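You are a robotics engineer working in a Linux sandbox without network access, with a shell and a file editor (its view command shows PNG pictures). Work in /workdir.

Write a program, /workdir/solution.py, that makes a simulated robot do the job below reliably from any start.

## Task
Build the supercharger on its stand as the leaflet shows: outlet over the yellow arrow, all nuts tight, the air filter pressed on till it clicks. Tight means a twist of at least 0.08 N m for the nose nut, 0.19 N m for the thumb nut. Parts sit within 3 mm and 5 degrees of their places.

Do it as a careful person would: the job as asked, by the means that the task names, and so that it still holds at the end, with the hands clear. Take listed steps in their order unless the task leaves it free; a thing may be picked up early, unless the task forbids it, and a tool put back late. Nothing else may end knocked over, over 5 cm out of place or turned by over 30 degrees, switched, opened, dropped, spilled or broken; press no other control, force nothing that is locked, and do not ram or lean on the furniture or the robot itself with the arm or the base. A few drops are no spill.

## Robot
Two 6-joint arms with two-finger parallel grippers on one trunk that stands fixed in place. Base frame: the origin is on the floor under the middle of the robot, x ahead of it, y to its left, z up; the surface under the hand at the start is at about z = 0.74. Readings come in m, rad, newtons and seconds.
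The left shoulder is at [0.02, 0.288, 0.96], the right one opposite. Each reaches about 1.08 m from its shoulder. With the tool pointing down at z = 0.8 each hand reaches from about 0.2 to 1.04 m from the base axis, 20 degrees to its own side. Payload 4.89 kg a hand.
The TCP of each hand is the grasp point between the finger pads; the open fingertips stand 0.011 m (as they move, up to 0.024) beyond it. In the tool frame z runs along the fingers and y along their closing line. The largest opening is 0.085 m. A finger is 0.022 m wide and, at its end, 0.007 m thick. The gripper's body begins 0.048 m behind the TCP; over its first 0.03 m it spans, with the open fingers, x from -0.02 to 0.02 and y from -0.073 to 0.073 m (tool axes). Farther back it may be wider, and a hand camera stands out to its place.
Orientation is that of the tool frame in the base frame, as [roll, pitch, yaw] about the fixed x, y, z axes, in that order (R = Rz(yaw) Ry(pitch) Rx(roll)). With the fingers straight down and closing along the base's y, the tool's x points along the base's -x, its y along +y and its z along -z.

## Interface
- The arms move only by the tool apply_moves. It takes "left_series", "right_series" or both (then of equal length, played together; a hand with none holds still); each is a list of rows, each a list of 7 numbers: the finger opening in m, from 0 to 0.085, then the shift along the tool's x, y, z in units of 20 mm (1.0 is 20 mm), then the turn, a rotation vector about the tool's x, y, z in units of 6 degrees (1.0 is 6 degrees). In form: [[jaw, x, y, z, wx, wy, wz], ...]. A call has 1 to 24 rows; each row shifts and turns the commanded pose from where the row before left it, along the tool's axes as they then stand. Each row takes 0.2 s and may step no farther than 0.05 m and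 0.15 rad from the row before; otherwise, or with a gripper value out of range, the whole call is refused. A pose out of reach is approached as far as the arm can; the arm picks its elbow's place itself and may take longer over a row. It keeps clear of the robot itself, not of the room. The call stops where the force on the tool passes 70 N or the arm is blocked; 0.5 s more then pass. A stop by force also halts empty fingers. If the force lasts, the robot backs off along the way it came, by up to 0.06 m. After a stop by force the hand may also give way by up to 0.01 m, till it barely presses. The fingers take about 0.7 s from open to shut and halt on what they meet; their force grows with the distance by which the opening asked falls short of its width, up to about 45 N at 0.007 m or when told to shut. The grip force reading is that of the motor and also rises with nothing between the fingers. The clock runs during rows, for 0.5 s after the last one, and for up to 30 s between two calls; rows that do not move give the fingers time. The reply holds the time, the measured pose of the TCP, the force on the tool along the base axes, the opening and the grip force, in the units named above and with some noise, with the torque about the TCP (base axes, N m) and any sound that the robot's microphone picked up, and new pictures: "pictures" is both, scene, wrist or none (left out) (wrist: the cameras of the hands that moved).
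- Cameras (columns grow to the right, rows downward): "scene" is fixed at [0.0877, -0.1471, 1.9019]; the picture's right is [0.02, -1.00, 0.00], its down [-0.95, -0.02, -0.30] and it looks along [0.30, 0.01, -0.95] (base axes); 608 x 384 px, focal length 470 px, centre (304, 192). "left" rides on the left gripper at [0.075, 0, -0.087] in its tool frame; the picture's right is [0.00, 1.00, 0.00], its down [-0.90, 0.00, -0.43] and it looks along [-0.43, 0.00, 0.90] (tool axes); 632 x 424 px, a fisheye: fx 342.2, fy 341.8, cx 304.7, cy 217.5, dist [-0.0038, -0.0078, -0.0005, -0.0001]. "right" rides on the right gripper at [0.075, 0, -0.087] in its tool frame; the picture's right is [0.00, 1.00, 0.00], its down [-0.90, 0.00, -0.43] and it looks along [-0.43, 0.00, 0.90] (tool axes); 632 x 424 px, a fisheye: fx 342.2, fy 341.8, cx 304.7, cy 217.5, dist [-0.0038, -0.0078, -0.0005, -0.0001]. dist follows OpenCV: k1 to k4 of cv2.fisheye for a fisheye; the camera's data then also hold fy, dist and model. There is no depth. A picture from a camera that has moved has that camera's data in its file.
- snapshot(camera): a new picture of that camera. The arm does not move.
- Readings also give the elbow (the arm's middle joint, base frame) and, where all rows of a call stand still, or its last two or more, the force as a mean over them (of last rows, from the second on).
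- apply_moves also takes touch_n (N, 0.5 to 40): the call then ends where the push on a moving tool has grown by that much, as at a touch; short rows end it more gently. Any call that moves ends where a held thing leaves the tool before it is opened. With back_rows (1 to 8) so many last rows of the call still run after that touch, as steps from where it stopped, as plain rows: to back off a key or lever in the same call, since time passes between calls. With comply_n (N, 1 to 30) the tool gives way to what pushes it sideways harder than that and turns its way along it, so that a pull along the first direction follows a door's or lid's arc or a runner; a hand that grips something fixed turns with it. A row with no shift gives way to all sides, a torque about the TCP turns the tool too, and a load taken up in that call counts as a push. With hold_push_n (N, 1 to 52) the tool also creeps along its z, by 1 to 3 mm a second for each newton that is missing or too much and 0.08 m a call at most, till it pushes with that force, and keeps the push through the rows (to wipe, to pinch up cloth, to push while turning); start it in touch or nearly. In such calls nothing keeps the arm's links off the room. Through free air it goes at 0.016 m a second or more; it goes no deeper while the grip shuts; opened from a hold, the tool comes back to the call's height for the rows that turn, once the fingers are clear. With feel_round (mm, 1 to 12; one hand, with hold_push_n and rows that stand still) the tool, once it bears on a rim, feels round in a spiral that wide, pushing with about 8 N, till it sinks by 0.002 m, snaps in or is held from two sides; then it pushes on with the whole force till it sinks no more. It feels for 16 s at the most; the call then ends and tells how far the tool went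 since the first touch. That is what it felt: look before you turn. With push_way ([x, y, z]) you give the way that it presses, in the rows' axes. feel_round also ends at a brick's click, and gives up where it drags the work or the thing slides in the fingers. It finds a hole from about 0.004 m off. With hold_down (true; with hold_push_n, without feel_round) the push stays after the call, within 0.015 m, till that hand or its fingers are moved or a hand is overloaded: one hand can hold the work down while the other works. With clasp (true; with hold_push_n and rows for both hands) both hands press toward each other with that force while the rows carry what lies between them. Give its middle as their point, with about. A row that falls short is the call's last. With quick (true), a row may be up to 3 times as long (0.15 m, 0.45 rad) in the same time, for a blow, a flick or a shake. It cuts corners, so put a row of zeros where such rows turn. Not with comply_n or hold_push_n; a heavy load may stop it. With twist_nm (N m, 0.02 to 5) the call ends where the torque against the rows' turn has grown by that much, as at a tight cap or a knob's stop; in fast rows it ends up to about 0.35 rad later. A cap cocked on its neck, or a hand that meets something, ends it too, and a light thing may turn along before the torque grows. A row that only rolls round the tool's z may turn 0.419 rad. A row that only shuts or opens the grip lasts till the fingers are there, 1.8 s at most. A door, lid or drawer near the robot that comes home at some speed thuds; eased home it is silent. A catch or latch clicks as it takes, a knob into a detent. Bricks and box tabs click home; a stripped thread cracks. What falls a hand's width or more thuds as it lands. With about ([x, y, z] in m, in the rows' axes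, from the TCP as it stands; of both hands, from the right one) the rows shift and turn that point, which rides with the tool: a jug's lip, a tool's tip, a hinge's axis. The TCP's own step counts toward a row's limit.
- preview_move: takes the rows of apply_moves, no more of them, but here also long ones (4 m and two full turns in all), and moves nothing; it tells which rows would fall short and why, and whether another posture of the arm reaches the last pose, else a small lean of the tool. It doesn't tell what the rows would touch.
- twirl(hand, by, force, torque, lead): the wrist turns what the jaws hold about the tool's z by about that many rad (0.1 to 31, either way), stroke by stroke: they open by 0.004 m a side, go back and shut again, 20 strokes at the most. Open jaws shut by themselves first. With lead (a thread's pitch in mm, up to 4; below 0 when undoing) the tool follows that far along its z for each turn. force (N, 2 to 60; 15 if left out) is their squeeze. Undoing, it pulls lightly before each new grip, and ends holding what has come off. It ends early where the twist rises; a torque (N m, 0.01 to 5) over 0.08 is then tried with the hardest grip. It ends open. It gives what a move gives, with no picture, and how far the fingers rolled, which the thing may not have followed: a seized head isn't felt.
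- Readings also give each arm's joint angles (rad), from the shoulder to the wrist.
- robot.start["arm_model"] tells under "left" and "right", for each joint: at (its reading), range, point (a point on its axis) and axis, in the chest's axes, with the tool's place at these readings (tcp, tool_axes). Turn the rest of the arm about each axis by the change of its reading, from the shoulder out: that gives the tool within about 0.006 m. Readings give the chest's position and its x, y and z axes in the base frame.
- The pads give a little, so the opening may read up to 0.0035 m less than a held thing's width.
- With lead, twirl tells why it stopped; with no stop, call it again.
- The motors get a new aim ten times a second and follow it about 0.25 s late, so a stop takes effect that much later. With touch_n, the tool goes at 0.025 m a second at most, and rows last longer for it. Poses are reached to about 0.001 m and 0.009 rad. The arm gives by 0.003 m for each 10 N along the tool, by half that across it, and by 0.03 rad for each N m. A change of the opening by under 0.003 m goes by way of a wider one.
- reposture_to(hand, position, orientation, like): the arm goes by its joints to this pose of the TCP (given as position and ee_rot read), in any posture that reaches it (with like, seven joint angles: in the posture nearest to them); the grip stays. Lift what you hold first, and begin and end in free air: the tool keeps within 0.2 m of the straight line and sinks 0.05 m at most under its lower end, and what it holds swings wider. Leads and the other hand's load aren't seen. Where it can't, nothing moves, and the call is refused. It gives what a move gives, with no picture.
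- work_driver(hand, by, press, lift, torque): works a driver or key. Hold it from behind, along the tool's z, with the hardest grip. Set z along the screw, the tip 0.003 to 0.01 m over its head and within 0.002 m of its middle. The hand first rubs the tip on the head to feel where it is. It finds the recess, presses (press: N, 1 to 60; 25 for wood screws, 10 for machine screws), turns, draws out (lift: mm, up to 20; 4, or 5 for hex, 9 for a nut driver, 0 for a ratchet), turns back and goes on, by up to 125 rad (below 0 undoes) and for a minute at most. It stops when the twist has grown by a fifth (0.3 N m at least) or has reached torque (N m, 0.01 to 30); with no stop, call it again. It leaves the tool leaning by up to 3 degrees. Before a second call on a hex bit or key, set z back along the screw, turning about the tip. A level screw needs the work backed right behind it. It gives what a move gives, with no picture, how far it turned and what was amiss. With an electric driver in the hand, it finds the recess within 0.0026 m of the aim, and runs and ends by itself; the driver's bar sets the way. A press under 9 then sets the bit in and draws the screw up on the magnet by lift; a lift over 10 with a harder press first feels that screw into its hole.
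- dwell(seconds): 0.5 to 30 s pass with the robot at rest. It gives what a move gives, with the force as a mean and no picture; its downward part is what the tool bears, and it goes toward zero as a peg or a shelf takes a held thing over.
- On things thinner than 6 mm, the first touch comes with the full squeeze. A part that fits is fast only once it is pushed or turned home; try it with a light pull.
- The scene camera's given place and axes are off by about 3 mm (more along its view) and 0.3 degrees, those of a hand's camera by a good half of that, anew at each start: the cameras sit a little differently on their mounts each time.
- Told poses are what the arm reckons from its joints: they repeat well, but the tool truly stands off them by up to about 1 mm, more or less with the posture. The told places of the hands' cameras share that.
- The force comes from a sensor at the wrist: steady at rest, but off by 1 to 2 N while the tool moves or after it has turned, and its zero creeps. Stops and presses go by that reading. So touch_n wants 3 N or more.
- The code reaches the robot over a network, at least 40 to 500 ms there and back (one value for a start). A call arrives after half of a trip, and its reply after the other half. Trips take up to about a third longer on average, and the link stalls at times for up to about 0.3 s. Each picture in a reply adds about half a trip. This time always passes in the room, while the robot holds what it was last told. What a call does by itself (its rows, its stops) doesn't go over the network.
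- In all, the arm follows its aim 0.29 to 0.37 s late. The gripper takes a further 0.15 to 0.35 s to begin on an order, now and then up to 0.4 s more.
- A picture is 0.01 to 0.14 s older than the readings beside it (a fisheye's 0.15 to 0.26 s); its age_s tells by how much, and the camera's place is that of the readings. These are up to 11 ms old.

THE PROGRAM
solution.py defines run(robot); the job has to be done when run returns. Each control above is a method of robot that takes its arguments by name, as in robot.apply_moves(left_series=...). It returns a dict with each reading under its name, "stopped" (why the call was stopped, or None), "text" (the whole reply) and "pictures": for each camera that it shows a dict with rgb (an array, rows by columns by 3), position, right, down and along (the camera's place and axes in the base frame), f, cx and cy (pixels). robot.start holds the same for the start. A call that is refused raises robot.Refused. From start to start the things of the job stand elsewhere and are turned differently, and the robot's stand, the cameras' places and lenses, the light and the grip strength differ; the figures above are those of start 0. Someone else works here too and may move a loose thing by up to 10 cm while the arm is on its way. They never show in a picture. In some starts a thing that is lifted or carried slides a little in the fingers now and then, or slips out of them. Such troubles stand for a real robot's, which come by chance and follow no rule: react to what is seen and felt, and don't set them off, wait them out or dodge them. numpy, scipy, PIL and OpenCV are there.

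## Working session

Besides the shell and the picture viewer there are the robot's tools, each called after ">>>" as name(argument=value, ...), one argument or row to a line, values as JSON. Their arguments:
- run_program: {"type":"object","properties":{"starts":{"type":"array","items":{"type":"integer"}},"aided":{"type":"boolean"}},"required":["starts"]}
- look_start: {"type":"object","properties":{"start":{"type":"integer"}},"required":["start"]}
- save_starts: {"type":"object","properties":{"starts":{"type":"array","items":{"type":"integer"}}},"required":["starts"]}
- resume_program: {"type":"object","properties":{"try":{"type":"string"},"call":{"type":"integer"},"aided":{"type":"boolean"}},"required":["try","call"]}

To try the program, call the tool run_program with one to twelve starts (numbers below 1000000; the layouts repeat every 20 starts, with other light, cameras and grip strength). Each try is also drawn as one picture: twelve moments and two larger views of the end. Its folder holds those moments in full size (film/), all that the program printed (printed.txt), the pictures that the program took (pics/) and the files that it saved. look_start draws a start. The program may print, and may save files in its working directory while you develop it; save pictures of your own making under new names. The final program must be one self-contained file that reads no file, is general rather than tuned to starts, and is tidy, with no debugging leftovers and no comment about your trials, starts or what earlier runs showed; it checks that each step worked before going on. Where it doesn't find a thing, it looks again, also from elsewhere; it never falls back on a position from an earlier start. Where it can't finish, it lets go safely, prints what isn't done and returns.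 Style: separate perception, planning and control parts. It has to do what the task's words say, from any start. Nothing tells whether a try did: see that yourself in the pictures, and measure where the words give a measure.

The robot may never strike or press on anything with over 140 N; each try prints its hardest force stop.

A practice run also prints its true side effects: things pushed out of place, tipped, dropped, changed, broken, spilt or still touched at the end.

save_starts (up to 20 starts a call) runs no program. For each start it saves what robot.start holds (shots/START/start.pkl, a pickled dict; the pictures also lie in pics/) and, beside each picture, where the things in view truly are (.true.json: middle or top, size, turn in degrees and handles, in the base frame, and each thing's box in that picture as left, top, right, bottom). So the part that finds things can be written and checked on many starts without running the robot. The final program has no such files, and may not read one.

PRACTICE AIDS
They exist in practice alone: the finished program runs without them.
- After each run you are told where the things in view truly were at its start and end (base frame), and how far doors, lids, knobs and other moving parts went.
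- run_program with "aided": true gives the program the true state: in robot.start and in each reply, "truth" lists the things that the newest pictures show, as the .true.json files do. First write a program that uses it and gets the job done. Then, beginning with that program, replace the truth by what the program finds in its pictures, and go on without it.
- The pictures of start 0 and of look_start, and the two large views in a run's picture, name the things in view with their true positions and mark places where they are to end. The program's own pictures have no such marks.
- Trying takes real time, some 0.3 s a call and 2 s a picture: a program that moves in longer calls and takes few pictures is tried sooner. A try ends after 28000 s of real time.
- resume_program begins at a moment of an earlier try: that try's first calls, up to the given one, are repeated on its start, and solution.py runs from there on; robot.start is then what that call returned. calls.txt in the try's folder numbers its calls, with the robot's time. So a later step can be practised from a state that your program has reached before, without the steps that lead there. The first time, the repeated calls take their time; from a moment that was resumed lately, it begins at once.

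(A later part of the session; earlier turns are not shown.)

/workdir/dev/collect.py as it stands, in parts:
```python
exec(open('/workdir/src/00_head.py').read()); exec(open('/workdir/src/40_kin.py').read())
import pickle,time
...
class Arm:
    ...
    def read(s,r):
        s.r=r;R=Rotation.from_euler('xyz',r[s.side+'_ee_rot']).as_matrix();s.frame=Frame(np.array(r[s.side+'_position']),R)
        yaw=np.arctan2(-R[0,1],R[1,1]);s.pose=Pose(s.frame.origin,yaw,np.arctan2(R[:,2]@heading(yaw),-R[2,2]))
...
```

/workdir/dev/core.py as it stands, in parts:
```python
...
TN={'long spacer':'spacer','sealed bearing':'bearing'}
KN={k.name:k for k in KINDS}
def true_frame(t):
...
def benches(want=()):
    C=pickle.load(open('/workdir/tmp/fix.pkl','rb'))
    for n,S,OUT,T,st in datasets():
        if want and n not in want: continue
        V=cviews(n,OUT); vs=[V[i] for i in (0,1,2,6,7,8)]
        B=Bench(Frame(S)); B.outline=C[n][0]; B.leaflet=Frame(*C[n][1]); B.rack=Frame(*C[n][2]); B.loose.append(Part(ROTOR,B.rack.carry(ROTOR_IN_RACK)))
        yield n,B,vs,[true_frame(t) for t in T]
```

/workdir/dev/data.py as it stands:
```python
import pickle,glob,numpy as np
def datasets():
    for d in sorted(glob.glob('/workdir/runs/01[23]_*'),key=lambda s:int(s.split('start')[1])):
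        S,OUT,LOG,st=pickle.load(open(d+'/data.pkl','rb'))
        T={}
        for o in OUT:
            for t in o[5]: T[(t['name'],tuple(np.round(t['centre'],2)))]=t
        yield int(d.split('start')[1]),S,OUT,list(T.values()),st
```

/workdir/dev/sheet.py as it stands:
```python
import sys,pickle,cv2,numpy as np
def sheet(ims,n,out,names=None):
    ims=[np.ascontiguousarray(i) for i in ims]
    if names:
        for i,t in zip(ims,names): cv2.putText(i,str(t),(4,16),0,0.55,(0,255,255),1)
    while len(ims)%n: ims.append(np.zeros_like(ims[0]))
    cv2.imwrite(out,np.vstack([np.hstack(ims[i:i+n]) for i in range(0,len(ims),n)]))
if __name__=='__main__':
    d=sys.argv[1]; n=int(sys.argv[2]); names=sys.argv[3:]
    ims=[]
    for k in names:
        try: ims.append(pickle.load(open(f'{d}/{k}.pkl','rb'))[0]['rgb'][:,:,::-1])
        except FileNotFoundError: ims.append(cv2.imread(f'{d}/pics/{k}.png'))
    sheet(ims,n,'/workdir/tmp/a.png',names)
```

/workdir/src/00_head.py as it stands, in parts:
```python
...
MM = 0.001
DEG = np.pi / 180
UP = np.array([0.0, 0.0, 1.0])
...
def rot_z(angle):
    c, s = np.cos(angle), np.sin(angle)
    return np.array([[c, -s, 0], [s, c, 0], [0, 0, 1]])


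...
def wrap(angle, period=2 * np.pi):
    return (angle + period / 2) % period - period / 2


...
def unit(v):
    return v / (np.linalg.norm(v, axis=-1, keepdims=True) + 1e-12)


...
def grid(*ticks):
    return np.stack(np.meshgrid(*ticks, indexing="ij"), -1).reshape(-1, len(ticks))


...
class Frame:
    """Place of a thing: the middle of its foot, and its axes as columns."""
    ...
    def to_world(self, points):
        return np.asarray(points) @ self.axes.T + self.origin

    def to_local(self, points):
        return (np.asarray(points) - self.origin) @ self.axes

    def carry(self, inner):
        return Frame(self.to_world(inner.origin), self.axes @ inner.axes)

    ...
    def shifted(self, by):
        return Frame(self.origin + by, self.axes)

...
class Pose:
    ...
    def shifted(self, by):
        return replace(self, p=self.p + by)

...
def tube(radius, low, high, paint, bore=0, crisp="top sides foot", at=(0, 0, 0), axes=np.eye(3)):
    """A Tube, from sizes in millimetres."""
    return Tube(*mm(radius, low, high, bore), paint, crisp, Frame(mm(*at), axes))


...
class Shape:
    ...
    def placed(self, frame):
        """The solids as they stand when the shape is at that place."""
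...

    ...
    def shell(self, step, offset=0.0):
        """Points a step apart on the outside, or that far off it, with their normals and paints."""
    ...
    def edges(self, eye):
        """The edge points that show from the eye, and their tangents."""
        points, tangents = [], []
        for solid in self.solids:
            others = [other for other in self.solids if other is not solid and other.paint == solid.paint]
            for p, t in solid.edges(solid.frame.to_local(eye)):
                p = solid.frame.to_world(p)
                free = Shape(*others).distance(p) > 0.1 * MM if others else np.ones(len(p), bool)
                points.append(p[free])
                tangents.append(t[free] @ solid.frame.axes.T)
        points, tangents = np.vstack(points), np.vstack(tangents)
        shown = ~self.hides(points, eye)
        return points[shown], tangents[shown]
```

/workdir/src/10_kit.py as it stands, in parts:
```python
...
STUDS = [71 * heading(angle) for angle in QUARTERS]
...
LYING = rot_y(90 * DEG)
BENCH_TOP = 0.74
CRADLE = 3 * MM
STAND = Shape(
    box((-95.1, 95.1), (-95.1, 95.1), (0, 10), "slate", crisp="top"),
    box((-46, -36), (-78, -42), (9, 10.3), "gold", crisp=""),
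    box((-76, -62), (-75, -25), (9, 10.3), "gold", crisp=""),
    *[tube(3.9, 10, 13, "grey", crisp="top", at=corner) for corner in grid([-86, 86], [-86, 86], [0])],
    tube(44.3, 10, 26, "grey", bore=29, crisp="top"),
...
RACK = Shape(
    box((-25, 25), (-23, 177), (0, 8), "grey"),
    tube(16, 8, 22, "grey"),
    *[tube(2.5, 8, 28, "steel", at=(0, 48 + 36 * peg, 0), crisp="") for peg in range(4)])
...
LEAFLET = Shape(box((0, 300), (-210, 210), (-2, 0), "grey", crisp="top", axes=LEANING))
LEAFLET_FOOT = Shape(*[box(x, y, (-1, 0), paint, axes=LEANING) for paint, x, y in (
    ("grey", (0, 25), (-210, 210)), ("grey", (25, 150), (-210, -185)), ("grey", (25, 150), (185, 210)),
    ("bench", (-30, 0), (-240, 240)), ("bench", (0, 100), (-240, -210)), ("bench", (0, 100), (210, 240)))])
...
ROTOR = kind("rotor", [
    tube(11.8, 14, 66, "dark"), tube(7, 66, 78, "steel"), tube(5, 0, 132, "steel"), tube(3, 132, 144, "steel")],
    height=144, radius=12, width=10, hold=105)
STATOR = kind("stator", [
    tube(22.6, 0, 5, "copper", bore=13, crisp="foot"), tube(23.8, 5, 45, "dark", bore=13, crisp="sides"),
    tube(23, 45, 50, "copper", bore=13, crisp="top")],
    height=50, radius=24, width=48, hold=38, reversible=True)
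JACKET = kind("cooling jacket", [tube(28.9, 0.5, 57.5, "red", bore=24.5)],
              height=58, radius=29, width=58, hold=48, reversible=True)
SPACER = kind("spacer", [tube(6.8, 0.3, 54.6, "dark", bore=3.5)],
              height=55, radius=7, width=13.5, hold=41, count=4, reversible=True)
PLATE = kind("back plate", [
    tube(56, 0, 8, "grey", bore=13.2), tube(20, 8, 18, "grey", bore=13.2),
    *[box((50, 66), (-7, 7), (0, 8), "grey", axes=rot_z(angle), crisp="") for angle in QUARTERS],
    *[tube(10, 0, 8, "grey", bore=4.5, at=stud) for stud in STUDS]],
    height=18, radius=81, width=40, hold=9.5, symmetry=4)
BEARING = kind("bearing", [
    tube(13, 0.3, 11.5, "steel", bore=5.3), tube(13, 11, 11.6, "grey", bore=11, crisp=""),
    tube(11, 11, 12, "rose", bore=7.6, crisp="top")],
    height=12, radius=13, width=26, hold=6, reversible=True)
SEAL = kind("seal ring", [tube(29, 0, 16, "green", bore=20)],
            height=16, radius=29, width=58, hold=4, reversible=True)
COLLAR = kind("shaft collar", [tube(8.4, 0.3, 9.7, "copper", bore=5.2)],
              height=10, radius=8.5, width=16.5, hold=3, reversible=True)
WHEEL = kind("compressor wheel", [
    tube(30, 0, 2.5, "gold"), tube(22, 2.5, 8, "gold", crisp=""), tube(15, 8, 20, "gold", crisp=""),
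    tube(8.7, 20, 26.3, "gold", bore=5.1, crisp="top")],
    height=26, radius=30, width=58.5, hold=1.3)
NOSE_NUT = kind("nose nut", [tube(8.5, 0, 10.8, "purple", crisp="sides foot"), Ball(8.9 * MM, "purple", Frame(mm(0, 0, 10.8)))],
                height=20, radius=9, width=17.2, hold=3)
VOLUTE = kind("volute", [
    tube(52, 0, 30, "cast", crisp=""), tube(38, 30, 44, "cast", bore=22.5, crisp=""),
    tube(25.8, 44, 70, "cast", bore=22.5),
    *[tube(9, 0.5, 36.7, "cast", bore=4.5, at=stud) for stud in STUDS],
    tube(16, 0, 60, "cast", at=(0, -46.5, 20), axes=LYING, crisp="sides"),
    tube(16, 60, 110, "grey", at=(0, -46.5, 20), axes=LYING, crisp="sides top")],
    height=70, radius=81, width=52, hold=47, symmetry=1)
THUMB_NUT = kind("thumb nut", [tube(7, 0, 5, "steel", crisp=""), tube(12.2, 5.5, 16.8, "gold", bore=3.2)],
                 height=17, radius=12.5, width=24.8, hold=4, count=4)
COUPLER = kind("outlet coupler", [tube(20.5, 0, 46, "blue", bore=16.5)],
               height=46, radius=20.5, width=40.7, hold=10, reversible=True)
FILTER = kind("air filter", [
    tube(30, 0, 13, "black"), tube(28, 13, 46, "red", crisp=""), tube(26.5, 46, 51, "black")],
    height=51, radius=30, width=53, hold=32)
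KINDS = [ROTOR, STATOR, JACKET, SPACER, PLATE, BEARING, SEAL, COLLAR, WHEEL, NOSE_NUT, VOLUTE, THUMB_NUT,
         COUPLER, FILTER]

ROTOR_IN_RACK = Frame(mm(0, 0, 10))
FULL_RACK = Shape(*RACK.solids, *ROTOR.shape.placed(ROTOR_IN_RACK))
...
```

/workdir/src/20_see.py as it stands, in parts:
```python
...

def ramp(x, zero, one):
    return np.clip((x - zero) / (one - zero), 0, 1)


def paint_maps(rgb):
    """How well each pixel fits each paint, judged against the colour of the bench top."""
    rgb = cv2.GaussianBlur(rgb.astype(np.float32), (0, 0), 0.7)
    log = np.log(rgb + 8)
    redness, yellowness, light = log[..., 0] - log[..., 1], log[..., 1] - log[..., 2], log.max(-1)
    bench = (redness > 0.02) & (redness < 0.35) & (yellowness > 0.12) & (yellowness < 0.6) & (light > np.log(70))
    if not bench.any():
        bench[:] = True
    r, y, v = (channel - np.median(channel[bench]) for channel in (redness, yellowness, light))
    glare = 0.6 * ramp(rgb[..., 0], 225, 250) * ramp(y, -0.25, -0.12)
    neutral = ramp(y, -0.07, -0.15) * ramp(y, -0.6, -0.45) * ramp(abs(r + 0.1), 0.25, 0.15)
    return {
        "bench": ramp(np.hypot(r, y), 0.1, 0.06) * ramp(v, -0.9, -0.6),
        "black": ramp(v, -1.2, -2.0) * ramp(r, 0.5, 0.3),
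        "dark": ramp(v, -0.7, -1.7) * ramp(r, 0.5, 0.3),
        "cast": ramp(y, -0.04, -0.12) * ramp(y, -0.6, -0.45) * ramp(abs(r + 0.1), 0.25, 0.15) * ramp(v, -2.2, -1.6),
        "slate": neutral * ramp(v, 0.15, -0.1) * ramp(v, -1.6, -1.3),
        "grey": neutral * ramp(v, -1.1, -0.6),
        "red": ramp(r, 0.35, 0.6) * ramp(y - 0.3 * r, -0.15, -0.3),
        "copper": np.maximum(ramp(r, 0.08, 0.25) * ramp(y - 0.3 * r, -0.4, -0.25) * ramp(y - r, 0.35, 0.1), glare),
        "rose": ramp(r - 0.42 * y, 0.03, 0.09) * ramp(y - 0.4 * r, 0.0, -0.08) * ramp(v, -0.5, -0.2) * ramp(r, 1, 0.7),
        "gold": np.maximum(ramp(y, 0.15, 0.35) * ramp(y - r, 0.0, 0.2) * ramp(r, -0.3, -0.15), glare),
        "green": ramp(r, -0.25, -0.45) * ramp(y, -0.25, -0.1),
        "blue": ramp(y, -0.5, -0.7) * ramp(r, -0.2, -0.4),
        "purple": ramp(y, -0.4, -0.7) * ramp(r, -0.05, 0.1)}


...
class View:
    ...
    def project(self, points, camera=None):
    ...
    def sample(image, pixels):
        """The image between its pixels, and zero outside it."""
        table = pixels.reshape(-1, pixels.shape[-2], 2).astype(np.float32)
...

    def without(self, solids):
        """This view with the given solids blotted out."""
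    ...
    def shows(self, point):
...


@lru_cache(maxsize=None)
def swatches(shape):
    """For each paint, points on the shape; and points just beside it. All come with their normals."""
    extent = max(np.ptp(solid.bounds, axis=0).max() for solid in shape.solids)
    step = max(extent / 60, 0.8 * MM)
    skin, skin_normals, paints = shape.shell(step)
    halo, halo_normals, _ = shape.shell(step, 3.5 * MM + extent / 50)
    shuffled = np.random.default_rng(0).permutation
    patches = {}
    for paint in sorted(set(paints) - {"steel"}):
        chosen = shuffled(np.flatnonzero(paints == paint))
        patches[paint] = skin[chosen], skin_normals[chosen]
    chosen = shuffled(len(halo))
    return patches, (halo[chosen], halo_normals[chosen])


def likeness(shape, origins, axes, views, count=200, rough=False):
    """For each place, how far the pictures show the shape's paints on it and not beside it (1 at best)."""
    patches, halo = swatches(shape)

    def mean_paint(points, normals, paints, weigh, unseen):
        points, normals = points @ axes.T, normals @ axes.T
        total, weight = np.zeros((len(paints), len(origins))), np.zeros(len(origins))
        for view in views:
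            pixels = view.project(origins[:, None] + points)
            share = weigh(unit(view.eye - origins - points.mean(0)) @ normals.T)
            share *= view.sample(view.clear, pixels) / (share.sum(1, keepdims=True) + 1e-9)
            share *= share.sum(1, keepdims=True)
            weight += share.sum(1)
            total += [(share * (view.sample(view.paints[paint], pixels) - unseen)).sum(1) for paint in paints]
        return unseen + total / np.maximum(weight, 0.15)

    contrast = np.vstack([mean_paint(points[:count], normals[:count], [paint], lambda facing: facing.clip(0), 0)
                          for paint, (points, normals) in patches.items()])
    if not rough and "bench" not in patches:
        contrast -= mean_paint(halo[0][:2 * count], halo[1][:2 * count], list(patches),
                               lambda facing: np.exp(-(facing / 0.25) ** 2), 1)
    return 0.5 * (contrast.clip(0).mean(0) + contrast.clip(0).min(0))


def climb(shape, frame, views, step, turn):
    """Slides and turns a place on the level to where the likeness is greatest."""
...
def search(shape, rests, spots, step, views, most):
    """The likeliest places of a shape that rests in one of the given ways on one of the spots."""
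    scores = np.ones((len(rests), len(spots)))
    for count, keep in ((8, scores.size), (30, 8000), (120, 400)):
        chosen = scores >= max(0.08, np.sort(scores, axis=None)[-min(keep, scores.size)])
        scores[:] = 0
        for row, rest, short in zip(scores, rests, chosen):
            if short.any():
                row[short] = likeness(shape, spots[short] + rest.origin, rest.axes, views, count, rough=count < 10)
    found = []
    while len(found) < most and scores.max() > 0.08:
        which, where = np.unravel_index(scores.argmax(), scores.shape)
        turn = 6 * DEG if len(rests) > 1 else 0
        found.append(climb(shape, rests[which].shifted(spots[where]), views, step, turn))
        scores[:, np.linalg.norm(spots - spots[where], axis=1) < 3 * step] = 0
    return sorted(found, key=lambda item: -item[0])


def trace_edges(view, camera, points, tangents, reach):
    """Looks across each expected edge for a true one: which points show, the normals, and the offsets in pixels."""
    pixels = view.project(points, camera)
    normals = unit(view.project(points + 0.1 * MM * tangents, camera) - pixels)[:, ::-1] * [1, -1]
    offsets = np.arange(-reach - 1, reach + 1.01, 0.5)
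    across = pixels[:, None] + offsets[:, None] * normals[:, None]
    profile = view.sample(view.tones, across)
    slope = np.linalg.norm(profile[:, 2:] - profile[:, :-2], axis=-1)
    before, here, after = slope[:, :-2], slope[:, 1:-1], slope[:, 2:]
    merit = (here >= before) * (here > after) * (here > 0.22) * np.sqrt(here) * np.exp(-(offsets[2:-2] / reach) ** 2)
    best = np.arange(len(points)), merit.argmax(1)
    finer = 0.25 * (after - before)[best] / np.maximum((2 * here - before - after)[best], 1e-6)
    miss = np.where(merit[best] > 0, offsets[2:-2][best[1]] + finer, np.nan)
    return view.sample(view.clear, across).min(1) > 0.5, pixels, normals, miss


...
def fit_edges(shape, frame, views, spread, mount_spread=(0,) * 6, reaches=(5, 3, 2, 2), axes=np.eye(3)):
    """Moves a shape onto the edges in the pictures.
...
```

View /workdir/tmp/a.png

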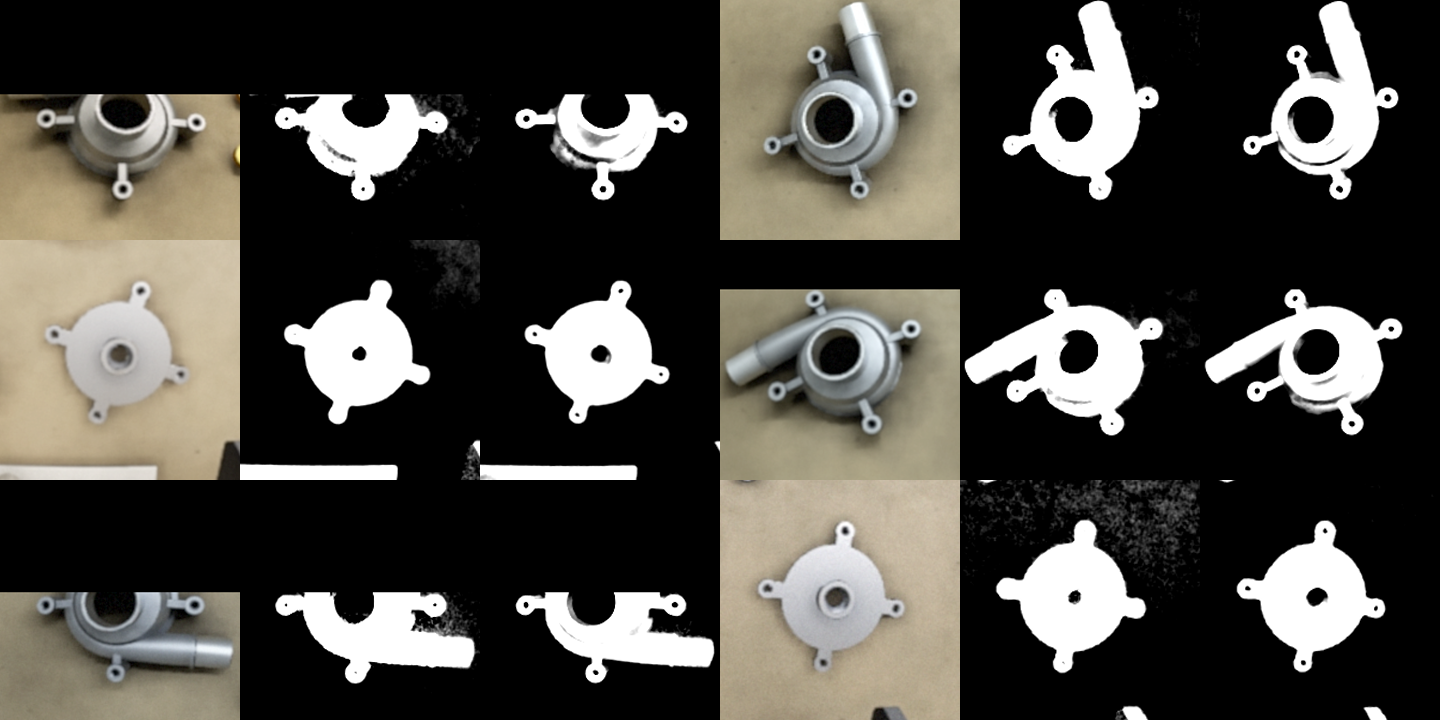

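```bash
cd /workdir && python3 - <<'EOF'
s=open('src/10_kit.py').read()
s=s.replace('''    tube(52, 0, 30, "cast", crisp=""), tube(38, 30, 44, "cast", bore=22.5, crisp=""),
    tube(25.8, 44, 70, "cast", bore=22.5),
    *[tube(9, 0.5, 36.7, "cast", bore=4.5, at=stud) for stud in STUDS],
    tube(16, 0, 60, "cast", at=(0, -46.5, 20), axes=LYING, crisp="sides"),
    tube(16, 60, 110, "grey", at=(0, -46.5, 20), axes=LYING, crisp="sides top")],''','''    tube(54, 0, 30, "steel", crisp=""), tube(38, 30, 44, "grey", bore=22.5, crisp=""),
    tube(25.8, 44, 70, "grey", bore=22.5),
    *[tube(9, 0.5, 30, "steel", bore=4.5, at=stud, crisp="sides foot") for stud in STUDS],
    *[tube(9, 30, 36.7, "grey ear", bore=4.5, at=stud, crisp="top") for stud in STUDS],
    tube(16, 0, 60, "steel", at=(0, -46.5, 20), axes=LYING, crisp="sides"),
    tube(16, 60, 110, "grey pipe", at=(0, -46.5, 20), axes=LYING, crisp="sides top")],''')
s=s.replace('''*[tube(10, 0, 8, "grey", bore=4.5, at=stud) for stud in STUDS]],''','''*[tube(10, 0.5, 8, "grey ear", bore=4.5, at=stud) for stud in STUDS]],''')
open('src/10_kit.py','w').write(s)

s=open('src/00_head.py').read()
s=s.replace("other.paint == solid.paint]","other.paint[:4] == solid.paint[:4]]") if 0 else s
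open('src/00_head.py','w').write(s)

s=open('src/20_see.py').read()
s=s.replace('''        "cast": ramp(y, -0.04, -0.12) * ramp(y, -0.6, -0.45) * ramp(abs(r + 0.1), 0.25, 0.15) * ramp(v, -2.2, -1.6),
''','')
s=s.replace('''    """For each paint, points on the shape; and points just beside it. All come with their normals."""''','''    """For each paint, points on the shape; and points just beside it. All come with their normals.

    A second word after a paint marks a feature that is judged by itself. Bare steel is not judged.
    """''')
s=s.replace('''            total += [(share * (view.sample(view.paints[paint], pixels) - unseen)).sum(1) for paint in paints]
        return unseen + total / np.maximum(weight, 0.15)''','''            total += [(share * (view.sample(view.paints[paint.split()[0]], pixels) - unseen)).sum(1)
                      for paint in paints]
        return unseen + total / np.maximum(weight, 0.15 * len(views))''')
s=s.replace('''        turn = 6 * DEG if len(rests) > 1 else 0
        found.append(climb(shape, rests[which].shifted(spots[where]), views, step, turn))
''','''        score, frame = climb(shape, rests[which].shifted(spots[where]), views, step, 6 * DEG * (len(rests) > 1))
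        if len(rests) > 1:
            spot = frame.origin - rests[which].origin
            sweep = [likeness(shape, (spot + rest.origin)[None], rest.axes, views, 80)[0] for rest in rests]
            if max(sweep) > score:
                score, frame = climb(shape, rests[np.argmax(sweep)].shifted(spot), views, step / 2, 6 * DEG)
        found.append((score, frame))
''')
open('src/20_see.py','w').write(s)
EOF
cat > src/30_bench.py <<'EOF'


@dataclass(eq=False)
class Part:
    kind: Kind
    frame: Frame
    merit: float = 1.0     # how well the pictures showed it there

    @property
    def middle(self):
        return self.frame.to_world(UP * self.kind.height / 2)

    @property
    def solids(self):
        return self.kind.shape.placed(self.frame)


def turns(count, span=2 * np.pi):
    return [Frame(axes=rot_z(span * i / count)) for i in range(count)]


def rests(kind, lying):
    """The ways in which a part may rest on the bench, with its middle over the origin."""
    if not lying:
        return turns(24 // kind.symmetry, 2 * np.pi / kind.symmetry) if kind.symmetry else [Frame()]
    on_side = Frame(np.array([-kind.height / 2, 0, kind.radius + (CRADLE if kind is COUPLER else 0)]), LYING)
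    return [turn.carry(on_side) for turn in (turns(10, np.pi) if kind.reversible else turns(20))]


def measure(part, views, reaches=(4, 2)):
    """A resting part at the place where its edges fit the pictures, with the merit of that sighting."""
    kind = part.kind
    views = [view for view in views if view.shows(part.middle)] or views
    turn = 0.1 if kind.symmetry or not part.frame.upright else 0
    fit = fit_edges(kind.shape, part.frame, views, [4 * MM, 4 * MM, 0, 0, 0, turn], reaches=reaches)
    colour = likeness(kind.shape, fit.frame.origin[None], fit.frame.axes, views)[0]
    return Part(kind, fit.frame, colour * fit.support)


def find_stand(views):
    """The stand's rough place, or None."""
    spots = grid(np.arange(0.25, 1.1, 0.02), np.arange(-0.6, 0.6, 0.02), [BENCH_TOP])
    found = search(STAND, turns(24), spots, 0.02, views, 3)
    return found[0][1] if found and found[0][0] > 0.25 else None


class Bench:
    """What is known of the things on the bench."""
    BELIEVED = 0.2

    def __init__(self, stand):
        self.stand = stand
        self.outline = self.rack = self.leaflet = None
        self.loose, self.seated = [], []

    @property
    def top(self):
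        return self.stand.origin[2]

    def missing(self, kind):
        return kind.count - sum(part.kind is kind for part in self.loose + self.seated)

    def known_solids(self, but=None):
        """All that could be taken for a loose part, or hide one."""
        solids = STAND.placed(self.stand)[1:] + (LEAFLET.placed(self.leaflet) if self.leaflet else [])
        return solids + [solid for part in self.loose + self.seated if part is not but for solid in part.solids]

    def floor(self, spots):
        height = np.full(len(spots), self.top)
        for frame, shape in ((self.stand, STAND), (self.rack, RACK)):
            if frame:
                low, high = shape.solids[0].bounds
                local = frame.to_local(spots)[:, :2]
                height[((local > low[:2]) & (local < high[:2])).all(1)] += high[2]
        return height

    def spots(self, step, near, within, radius=0.0):
        """Places where a thing of that radius could rest, each at the height of what it would rest on."""
        spots = grid(*[near[i] + np.arange(-within, within + step / 2, step) for i in (0, 1)], [self.top])
        spots = spots[(np.hypot(*(spots - near)[:, :2].T) <= within) & (self.outline.find_simplex(spots[:, :2]) >= 0)
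                      & (np.hypot(*(spots - self.stand.origin)[:, :2].T) > 0.04 + 1.2 * radius)]
        if self.leaflet:
            local = self.leaflet.to_local(spots)
            spots = spots[(local[:, 0] < 0) | (abs(local[:, 1]) > 0.21)]
        spots[:, 2] = self.floor(spots)
        return spots

    def find_outline(self, views):
        """The bench top is the largest patch that all pictures show in its colour."""
        ticks = [self.stand.origin[i] + np.arange(-0.7, 0.7, 0.01) for i in (0, 1)]
        cells = grid(*ticks, [self.top]).reshape(len(ticks[0]), -1, 3)
        pixels = [view.project(cells) for view in views]
        bare = sum(view.sample(view.paints["bench"] * view.clear, p) for view, p in zip(views, pixels))
        seen = sum(view.sample(view.clear, p) for view, p in zip(views, pixels))
        patch = cv2.morphologyEx((bare > 0.7 * seen + 0.1).astype(np.uint8), cv2.MORPH_OPEN, np.ones((3, 3)))
        _, labels, stats, _ = cv2.connectedComponentsWithStats(patch)
        large = 1 + np.flatnonzero(stats[1:, cv2.CC_STAT_AREA] > 0.2 * stats[1:, cv2.CC_STAT_AREA].max())
        self.outline = Delaunay(cells[np.isin(labels, large), :2])

    def find_leaflet(self, views):
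        facing_robot = [Frame(axes=rot_z(angle * DEG)) for angle in range(-40, 41, 8)]
        found = search(LEAFLET_FOOT, facing_robot, self.spots(0.02, self.stand.origin, 0.45), 0.02, views, 3)
        if found and found[0][0] > 0.3:
            spread = [10 * MM, 10 * MM, 0, 0, 0, 0.05]
            self.leaflet = fit_edges(LEAFLET, found[0][1], views, spread, reaches=(12, 6, 3)).frame

    def find_rack(self, views, near, within):
        """The rack, and the rotor that stands in it."""
        places = [frame for _, frame in search(FULL_RACK, turns(24), self.spots(0.012, near, within), 0.012, views, 3)]
        fits = [fit_edges(FULL_RACK, frame, views, [5 * MM, 5 * MM, 0, 0, 0, 0.1], reaches=(7, 4, 2)) for frame in places]
        best = max(fits, key=lambda fit: fit.support, default=None)
        if best and best.support > 0.45:
            self.rack = best.frame
            self.loose.append(Part(ROTOR, self.rack.carry(ROTOR_IN_RACK)))

    def sightings(self, kind, views, near, within, toppled):
        """Candidates for parts of a kind, the best first."""
        step = float(np.clip(0.7 * kind.radius, 5 * MM, 15 * MM))
        spots = self.spots(step, near, within, kind.radius)
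        can_lie = kind in (SPACER, COUPLER) or toppled and not kind.symmetry
        can_stand = kind is not COUPLER or toppled
        found = [measure(Part(kind, frame), views)
                 for lying, possible in ((False, can_stand), (True, can_lie)) if possible
                 for _, frame in search(kind.shape, rests(kind, lying), spots, step, views, self.missing(kind) + 2)]
        return sorted(found, key=lambda part: -part.merit)

    def take_stock(self, views, near, within, toppled=False):
        """Looks in the pictures for the parts that are missing; what is found is blotted out for the next ones."""
        if self.missing(ROTOR):
            self.find_rack(views, near, within)
        views = [view.without(self.known_solids()) for view in views]
        for kind in PLAINEST_FIRST:
            for part in self.sightings(kind, views, near, within, toppled) if self.missing(kind) else []:
                if self.missing(kind) and measure(part, views, (2,)).merit > self.BELIEVED:
                    self.loose.append(part)
                    views = [view.without(part.solids) for view in views]
EOF
python3 - <<'EOF'
s=open('/workdir/src/10_kit.py').read()
s=s.replace('''KINDS = [ROTOR, STATOR, JACKET, SPACER, PLATE, BEARING, SEAL, COLLAR, WHEEL, NOSE_NUT, VOLUTE, THUMB_NUT,
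         COUPLER, FILTER]''','''PLAINEST_FIRST = [SEAL, NOSE_NUT, COUPLER, PLATE, VOLUTE, WHEEL, JACKET, FILTER, STATOR, THUMB_NUT, BEARING, COLLAR,
                  SPACER, ROTOR]''')
open('/workdir/src/10_kit.py','w').write(s)
s=open('/workdir/dev/core.py').read()
s=s.replace("KN={k.name:k for k in KINDS}","KINDS=PLAINEST_FIRST; KN={k.name:k for k in KINDS}")
open('/workdir/dev/core.py','w').write(s)
EOF
cat > tmp/s.py <<'EOF'
exec(open("dev/core.py").read())
for n,B,vs,TF in benches([int(a) for a in sys.argv[1:]]):
    B.loose=[];B.rack=None; t0=time.time(); B.leaflet=None; B.find_leaflet(vs)
    B.take_stock(vs,B.stand.origin,.56); out=[]
    for p in B.loose:
        c=[(np.linalg.norm(Part(kk,f).middle-p.middle),f) for kk,f in TF if kk is p.kind]
        e,f=min(c,key=lambda c:c[0]) if c else (1,None)
        bad=e>.003 or (p.kind.symmetry and abs(wrap(f.yaw-p.frame.yaw,2*np.pi/p.kind.symmetry))>.03)
        out.append(p.kind.name.split()[-1][:4]+'L'*(not p.frame.upright)+'%d'%(p.merit*100)+('' if not bad or p.kind in (FILTER,THUMB_NUT) else '!!%.0f'%(e*1e3)))
    print(n,'%.0fs'%(time.time()-t0),*out,'MISSING',[k.name for k in KINDS if B.missing(k)])
EOF
(python3 tmp/s.py 0 2 6 9 > tmp/o1 2>&1 &) ; python3 tmp/s.py 14 15 18 19; sleep 3; cat tmp/o1
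```

```text
14 28s roto100 ring75 nut61 coupL51 whee44 jack43 filt33 stat36 nut86 nut82 nut67 nut56 bear51 coll38 spac48 spac38 spac37 spac35 MISSING ['back plate', 'volute']
15 26s roto100 ring77 nut73 coupL30!!7 plat57 volu48 whee44 jack63 filt37 stat38 nut83 nut74 nut69 nut62 bear64 coll48 spacL61 spac44 spac42 spac38 MISSING []
18 21s roto100 ring69 nut70 coupL66 whee44 jack66 filt39 stat45 nut88 nut86 nut82 nut81 bear39 coll64 spacL67 spac56 spac52 spac48 MISSING ['back plate', 'volute']
19 21s roto100 ring76 nut74 coupL57 volu43 whee44 jack55 filt32 stat36 nut82 nut81 nut79 nut70 bear63 coll56 spac46 spac44 spac40 spac40 MISSING ['back plate']
0 26s roto100 ring81 nut78 coupL33 plat54 whee46 jack51 filt33 stat32 nut85 nut84 nut83 nut77 bear53 coll35 spac57 spac54 spac52 spac37 MISSING ['volute']
2 25s roto100 ring72 nut77 coupL56 plat59 volu47 whee40 jack53 filt37 stat37 nut82 nut78 nut74 nut73 bear70 coll42 spacL70 spac50 spac46 spac35 MISSING []
6 22s roto100 ring83 nut70 coupL33!!7 plat62 volu45 whee44 jack59 filt38 stat45 nut83 nut78 nut76 nut73 bear53 coll52 spacL65 spac46 spac35 spac33 MISSING []
9 18s roto100 ring64 nut56 coupL47 volu46 whee35 jack53 filt23 stat35 nut65 nut64 nut49 nut39 bear39 coll56 spac44 spac41 spac33 spac26 MISSING ['back plate']
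```

```bash
cd /workdir && cat > tmp/s3.py <<'EOF'
exec(open("dev/core.py").read())
for n,B,vs,TF in benches([0,6,9,14,15,18,19]):
    vs=[v.without(B.known_solids()) for v in vs]; print(n)
    for k in (PLATE,VOLUTE,COUPLER):
        f=[f for kk,f in TF if kk is k][0]; step=float(np.clip(0.7 * k.radius, 5 * MM, 15 * MM))
        print('   ',k.name[-5:],'true %.2f'%likeness(k.shape,f.origin[None],f.axes,vs)[0],end=': ')
        for sc,fr in search(k.shape,rests(k,k is COUPLER),B.spots(step,B.stand.origin,.56,k.radius),step,vs,3):
            print('%.2f e%.0f y%.0f m%.2f |'%(sc,gap(Part(k,fr).middle,Part(k,f).middle)*1e3,wrap(fr.yaw-f.yaw,2*np.pi/(k.symmetry or 2))/DEG,measure(Part(k,fr),vs).merit),end=' ')
        print()
EOF
python3 tmp/s3.py
```

```text
0
    plate true 0.69: 0.70 e2 y-0 m0.54 | 0.33 e725 y29 m0.13 | 0.25 e64 y28 m0.06 | 
    olute true 0.41: 0.31 e32 y-25 m0.12 | 0.30 e52 y-179 m0.10 | 0.26 e740 y-75 m0.04 | 
    upler true 0.76: 0.63 e4 y-19 m0.33 | 0.57 e8 y89 m0.32 | 0.38 e624 y52 m0.19 | 
6
    plate true 0.68: 0.77 e2 y0 m0.62 | 0.30 e894 y-31 m0.08 | 0.29 e982 y34 m0.03 | 
    olute true 0.53: 0.58 e2 y0 m0.45 | 0.30 e884 y34 m0.03 | 0.26 e886 y78 m0.03 | 
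    upler true 0.76: 0.64 e5 y-19 m0.24 | 0.59 e5 y85 m0.33 | 0.40 e620 y62 m0.15 | 
9
    plate true 0.75: 0.26 e48 y-2 m0.03 | 0.25 e54 y42 m0.02 | 0.21 e749 y-38 m0.05 | 
    olute true 0.53: 0.57 e2 y0 m0.47 | 0.31 e737 y16 m0.04 | 0.24 e724 y119 m0.03 | 
    upler true 0.70: 0.72 e3 y-1 m0.47 | 0.71 e4 y-1 m0.47 | 0.38 e618 y63 m0.22 | 
14
    plate true 0.60: 0.56 e3 y0 m0.39 | 0.23 e718 y4 m0.05 | 0.18 e46 y38 m0.02 | 
    olute true 0.51: 0.31 e53 y43 m0.12 | 0.30 e54 y-178 m0.09 | 0.28 e47 y18 m0.08 | 
    upler true 0.73: 0.75 e2 y4 m0.51 | 0.75 e4 y4 m0.51 | 0.33 e596 y61 m0.08 | 
15
    plate true 0.70: 0.73 e2 y0 m0.58 | 0.26 e64 y34 m0.05 | 0.23 e677 y25 m0.07 | 
    olute true 0.59: 0.60 e1 y-0 m0.48 | 0.28 e75 y-154 m0.10 | 0.23 e592 y-31 m0.05 | 
    upler true 0.74: 0.62 e4 y-19 m0.26 | 0.58 e8 y88 m0.31 | 0.38 e618 y58 m0.16 | 
18
    plate true 0.57: 0.27 e826 y-8 m0.05 | 0.21 e62 y38 m0.05 | 0.17 e59 y27 m0.02 | 
    olute true 0.52: 0.32 e42 y-57 m0.09 | 0.27 e66 y178 m0.03 | 0.25 e834 y-14 m0.05 | 
    upler true 0.79: 0.79 e1 y-1 m0.66 | 0.61 e4 y-19 m0.28 | 0.38 e618 y61 m0.12 | 
19
    plate true 0.64: 0.30 e781 y11 m0.07 | 0.24 e237 y-19 m0.03 | 0.24 e72 y26 m0.04 | 
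    olute true 0.46: 0.51 e4 y-0 m0.44 | 0.34 e42 y-54 m0.10 | 0.29 e51 y179 m0.08 | 
    upler true 0.75: 0.77 e2 y-1 m0.57 | 0.76 e4 y5 m0.51 | 0.76 e2 y-1 m0.57 | 
```

```bash
cd /workdir && python3 - <<'EOF'
s=open('src/20_see.py').read()
a=s.index('@lru_cache(maxsize=None)\ndef swatches'); b=s.index('def trace_edges')
s=s[:a]+'''@lru_cache(maxsize=None)
def swatches(shape, slack):
    """For each paint, points on the shape; and points just beside it. All come with their normals.

    A second word after a paint marks a feature that is judged by itself. Bare steel is not judged.
    """
    extent = max(np.ptp(solid.bounds, axis=0).max() for solid in shape.solids)
    step = max(extent / 60, 0.8 * MM)
    skin, skin_normals, paints = shape.shell(step)
    halo, halo_normals, _ = shape.shell(1.5 * step, 3.5 * MM + extent / 50 + slack)
    shuffled = np.random.default_rng(0).permutation
    patches = {}
    for paint in sorted(set(paints) - {"steel"}):
        chosen = shuffled(np.flatnonzero(paints == paint))
        patches[paint] = skin[chosen], skin_normals[chosen]
    chosen = shuffled(len(halo))
    return patches, (halo[chosen], halo_normals[chosen])


def likeness(shape, origins, axes, views, count=200, slack=0.0):
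    """For each place, how far the pictures show the shape's paints on it and not beside it (1 at best).

    With slack, a place that is off by about that much still does well.
    """
    patches, halo = swatches(shape, slack)

    def mean_paint(points, normals, paints, weigh, unseen):
        points, normals = points @ axes.T, normals @ axes.T
        total, weight = np.zeros((len(paints), len(origins))), np.zeros(len(origins))
        for view in views:
            pixels = view.project(origins[:, None] + points)
            share = weigh(unit(view.eye - origins - points.mean(0)) @ normals.T)
            share *= view.sample(view.clear, pixels) / (share.sum(1, keepdims=True) + 1e-9)
            share *= share.sum(1, keepdims=True)
            weight += share.sum(1)
            total += [(share * (view.sample(view.paints[paint.split()[0]], pixels) - unseen)).sum(1)
                      for paint in paints]
        return unseen + total / np.maximum(weight, 0.15 * len(views))

    contrast = np.vstack([mean_paint(points[:count], normals[:count], [paint], lambda facing: facing.clip(0), 0)
                          for paint, (points, normals) in patches.items()])
    if count > GLANCE and "bench" not in patches:
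        contrast -= mean_paint(halo[0][:2 * count], halo[1][:2 * count], list(patches),
                               lambda facing: np.exp(-(facing / 0.25) ** 2), 1)
    contrast = contrast.clip(0)
    return contrast.mean(0) if slack else (contrast.mean(0) + contrast.min(0)) / 2


def climb(shape, frame, views, step, turn):
    """Slides and turns a place on the level to where the likeness is greatest."""
    around = grid(np.arange(-2, 3), np.arange(-2, 3), [0]) / 2
    middle = np.mean([points.mean(0) for points, _ in swatches(shape, 0.0)[0].values()], axis=0)
    for scale, slack in ((1, step / 2), (1, 0.0), (0.5, 0.0), (0.5, 0.0), (0.2, 0.0)):
        turned = [frame.turned(rot_z(a), frame.to_world(middle)) for a in {0, -turn * scale, turn * scale}]
        scores = np.array([likeness(shape, f.origin + around * step * scale, f.axes, views, 150, slack)
                           for f in turned])
        which, where = np.unravel_index(scores.argmax(), scores.shape)
        frame = turned[which].shifted(around[where] * step * scale)
    return float(scores.max()), frame


def search(shape, rests, spots, step, views, most):
    """The likeliest places of a shape that rests in one of the given ways on one of the spots."""
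    scores = np.ones((len(rests), len(spots)))
    for count, keep in ((GLANCE, scores.size), (30, 8000), (120, 400)):
        chosen = scores >= max(0.08, np.sort(scores, axis=None)[-min(keep, scores.size)])
        scores[:] = 0
        for row, rest, short in zip(scores, rests, chosen):
            if short.any():
                row[short] = likeness(shape, spots[short] + rest.origin, rest.axes, views, count, step / 2)
    found = []
    while len(found) < most and scores.max() > 0.08:
        which, where = np.unravel_index(scores.argmax(), scores.shape)
        score, frame = climb(shape, rests[which].shifted(spots[where]), views, step, 6 * DEG * (len(rests) > 1))
        if len(rests) > 1:
            turned = [rest.shifted(frame.carry(rests[which].inverse).origin) for rest in rests]
            best = max(turned, key=lambda f: likeness(shape, f.origin[None], f.axes, views, 100, step / 2)[0])
            score, frame = max((score, frame), climb(shape, best, views, step / 2, 6 * DEG), key=lambda item: item[0])
        found.append((score, frame))
        scores[:, np.linalg.norm(spots - spots[where], axis=1) < 3 * step] = 0
    return sorted(found, key=lambda item: -item[0])


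'''+s[b:]
s=s.replace('def ramp(x','GLANCE = 8      # so few points are tried at each place in the first pass of a search\n\n\ndef ramp(x')
open('src/20_see.py','w').write(s)
s=open('src/30_bench.py').read()
s=s.replace("def measure(part, views, reaches=(4, 2)):","def measure(part, views, reaches=(6, 3, 2)):")
open('src/30_bench.py','w').write(s)
EOF
(python3 tmp/s.py 0 2 6 9 > tmp/o1 2>&1 &) ; python3 tmp/s.py 14 15 18 19; sleep 8; cat tmp/o1
```

```text
14 25s roto100 ring74 nut61 coupL52 plat44 volu51 whee37 jack44 filt34 stat39 nut83 nut81 nut66 nut57 bear52 coll39 spac41 spac39 spac38 spac35 MISSING []
15 22s roto100 ring76 nut73 coupL56 plat58 volu50 whee40 jack61 filt37 stat38 nut80 nut70 nut68 nut61 bear63 coll50 spacL62 spac43 spac41 spac38 MISSING []
18 25s roto100 ring68 nut69 coupL67 plat45 volu45 whee38 jack66 filt40 stat42 nut85 nut82 nut81 nut78 bear38 coll64 spacL67 spac55 spac49 spac46 MISSING []
19 25s roto100 ring76 nut76 coupL57 plat63 volu47 whee37 jack56 filt33 stat37 nut80 nut79 nut79 nut67 bear63 coll58 spac43 spac42 spac40 spac40 MISSING []
0 27s roto100 ring81 nut77 coupL60 plat54 volu42 whee41 jack51 filt33 stat34 nut86 nut82 nut80 nut73 bear51 coll36 spac56 spac53 spac52 spac35 MISSING []
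2 27s roto100 ring72 nut77 coupL57 plat60 volu51 whee35 jack54 filt37 stat39 nut78 nut77 nut75 nut71 bear70 coll41 spacL71 spac49 spac44 spac29 MISSING []
6 24s roto100 ring83 nut70 coupL54 plat58 volu51 whee39 jack56 filt39 stat44 nut82 nut78 nut73 nut72 bear51 coll53 spacL65 spac45 spac33 spac33 MISSING []
9 23s roto100 ring63 nut57 coupL49 plat55 volu51 whee32 jack52 filt23 stat35 nut63 nut61 nut48 nut32 bear39 coll57 spac44 spac41 spac33 spac24 MISSING []
```

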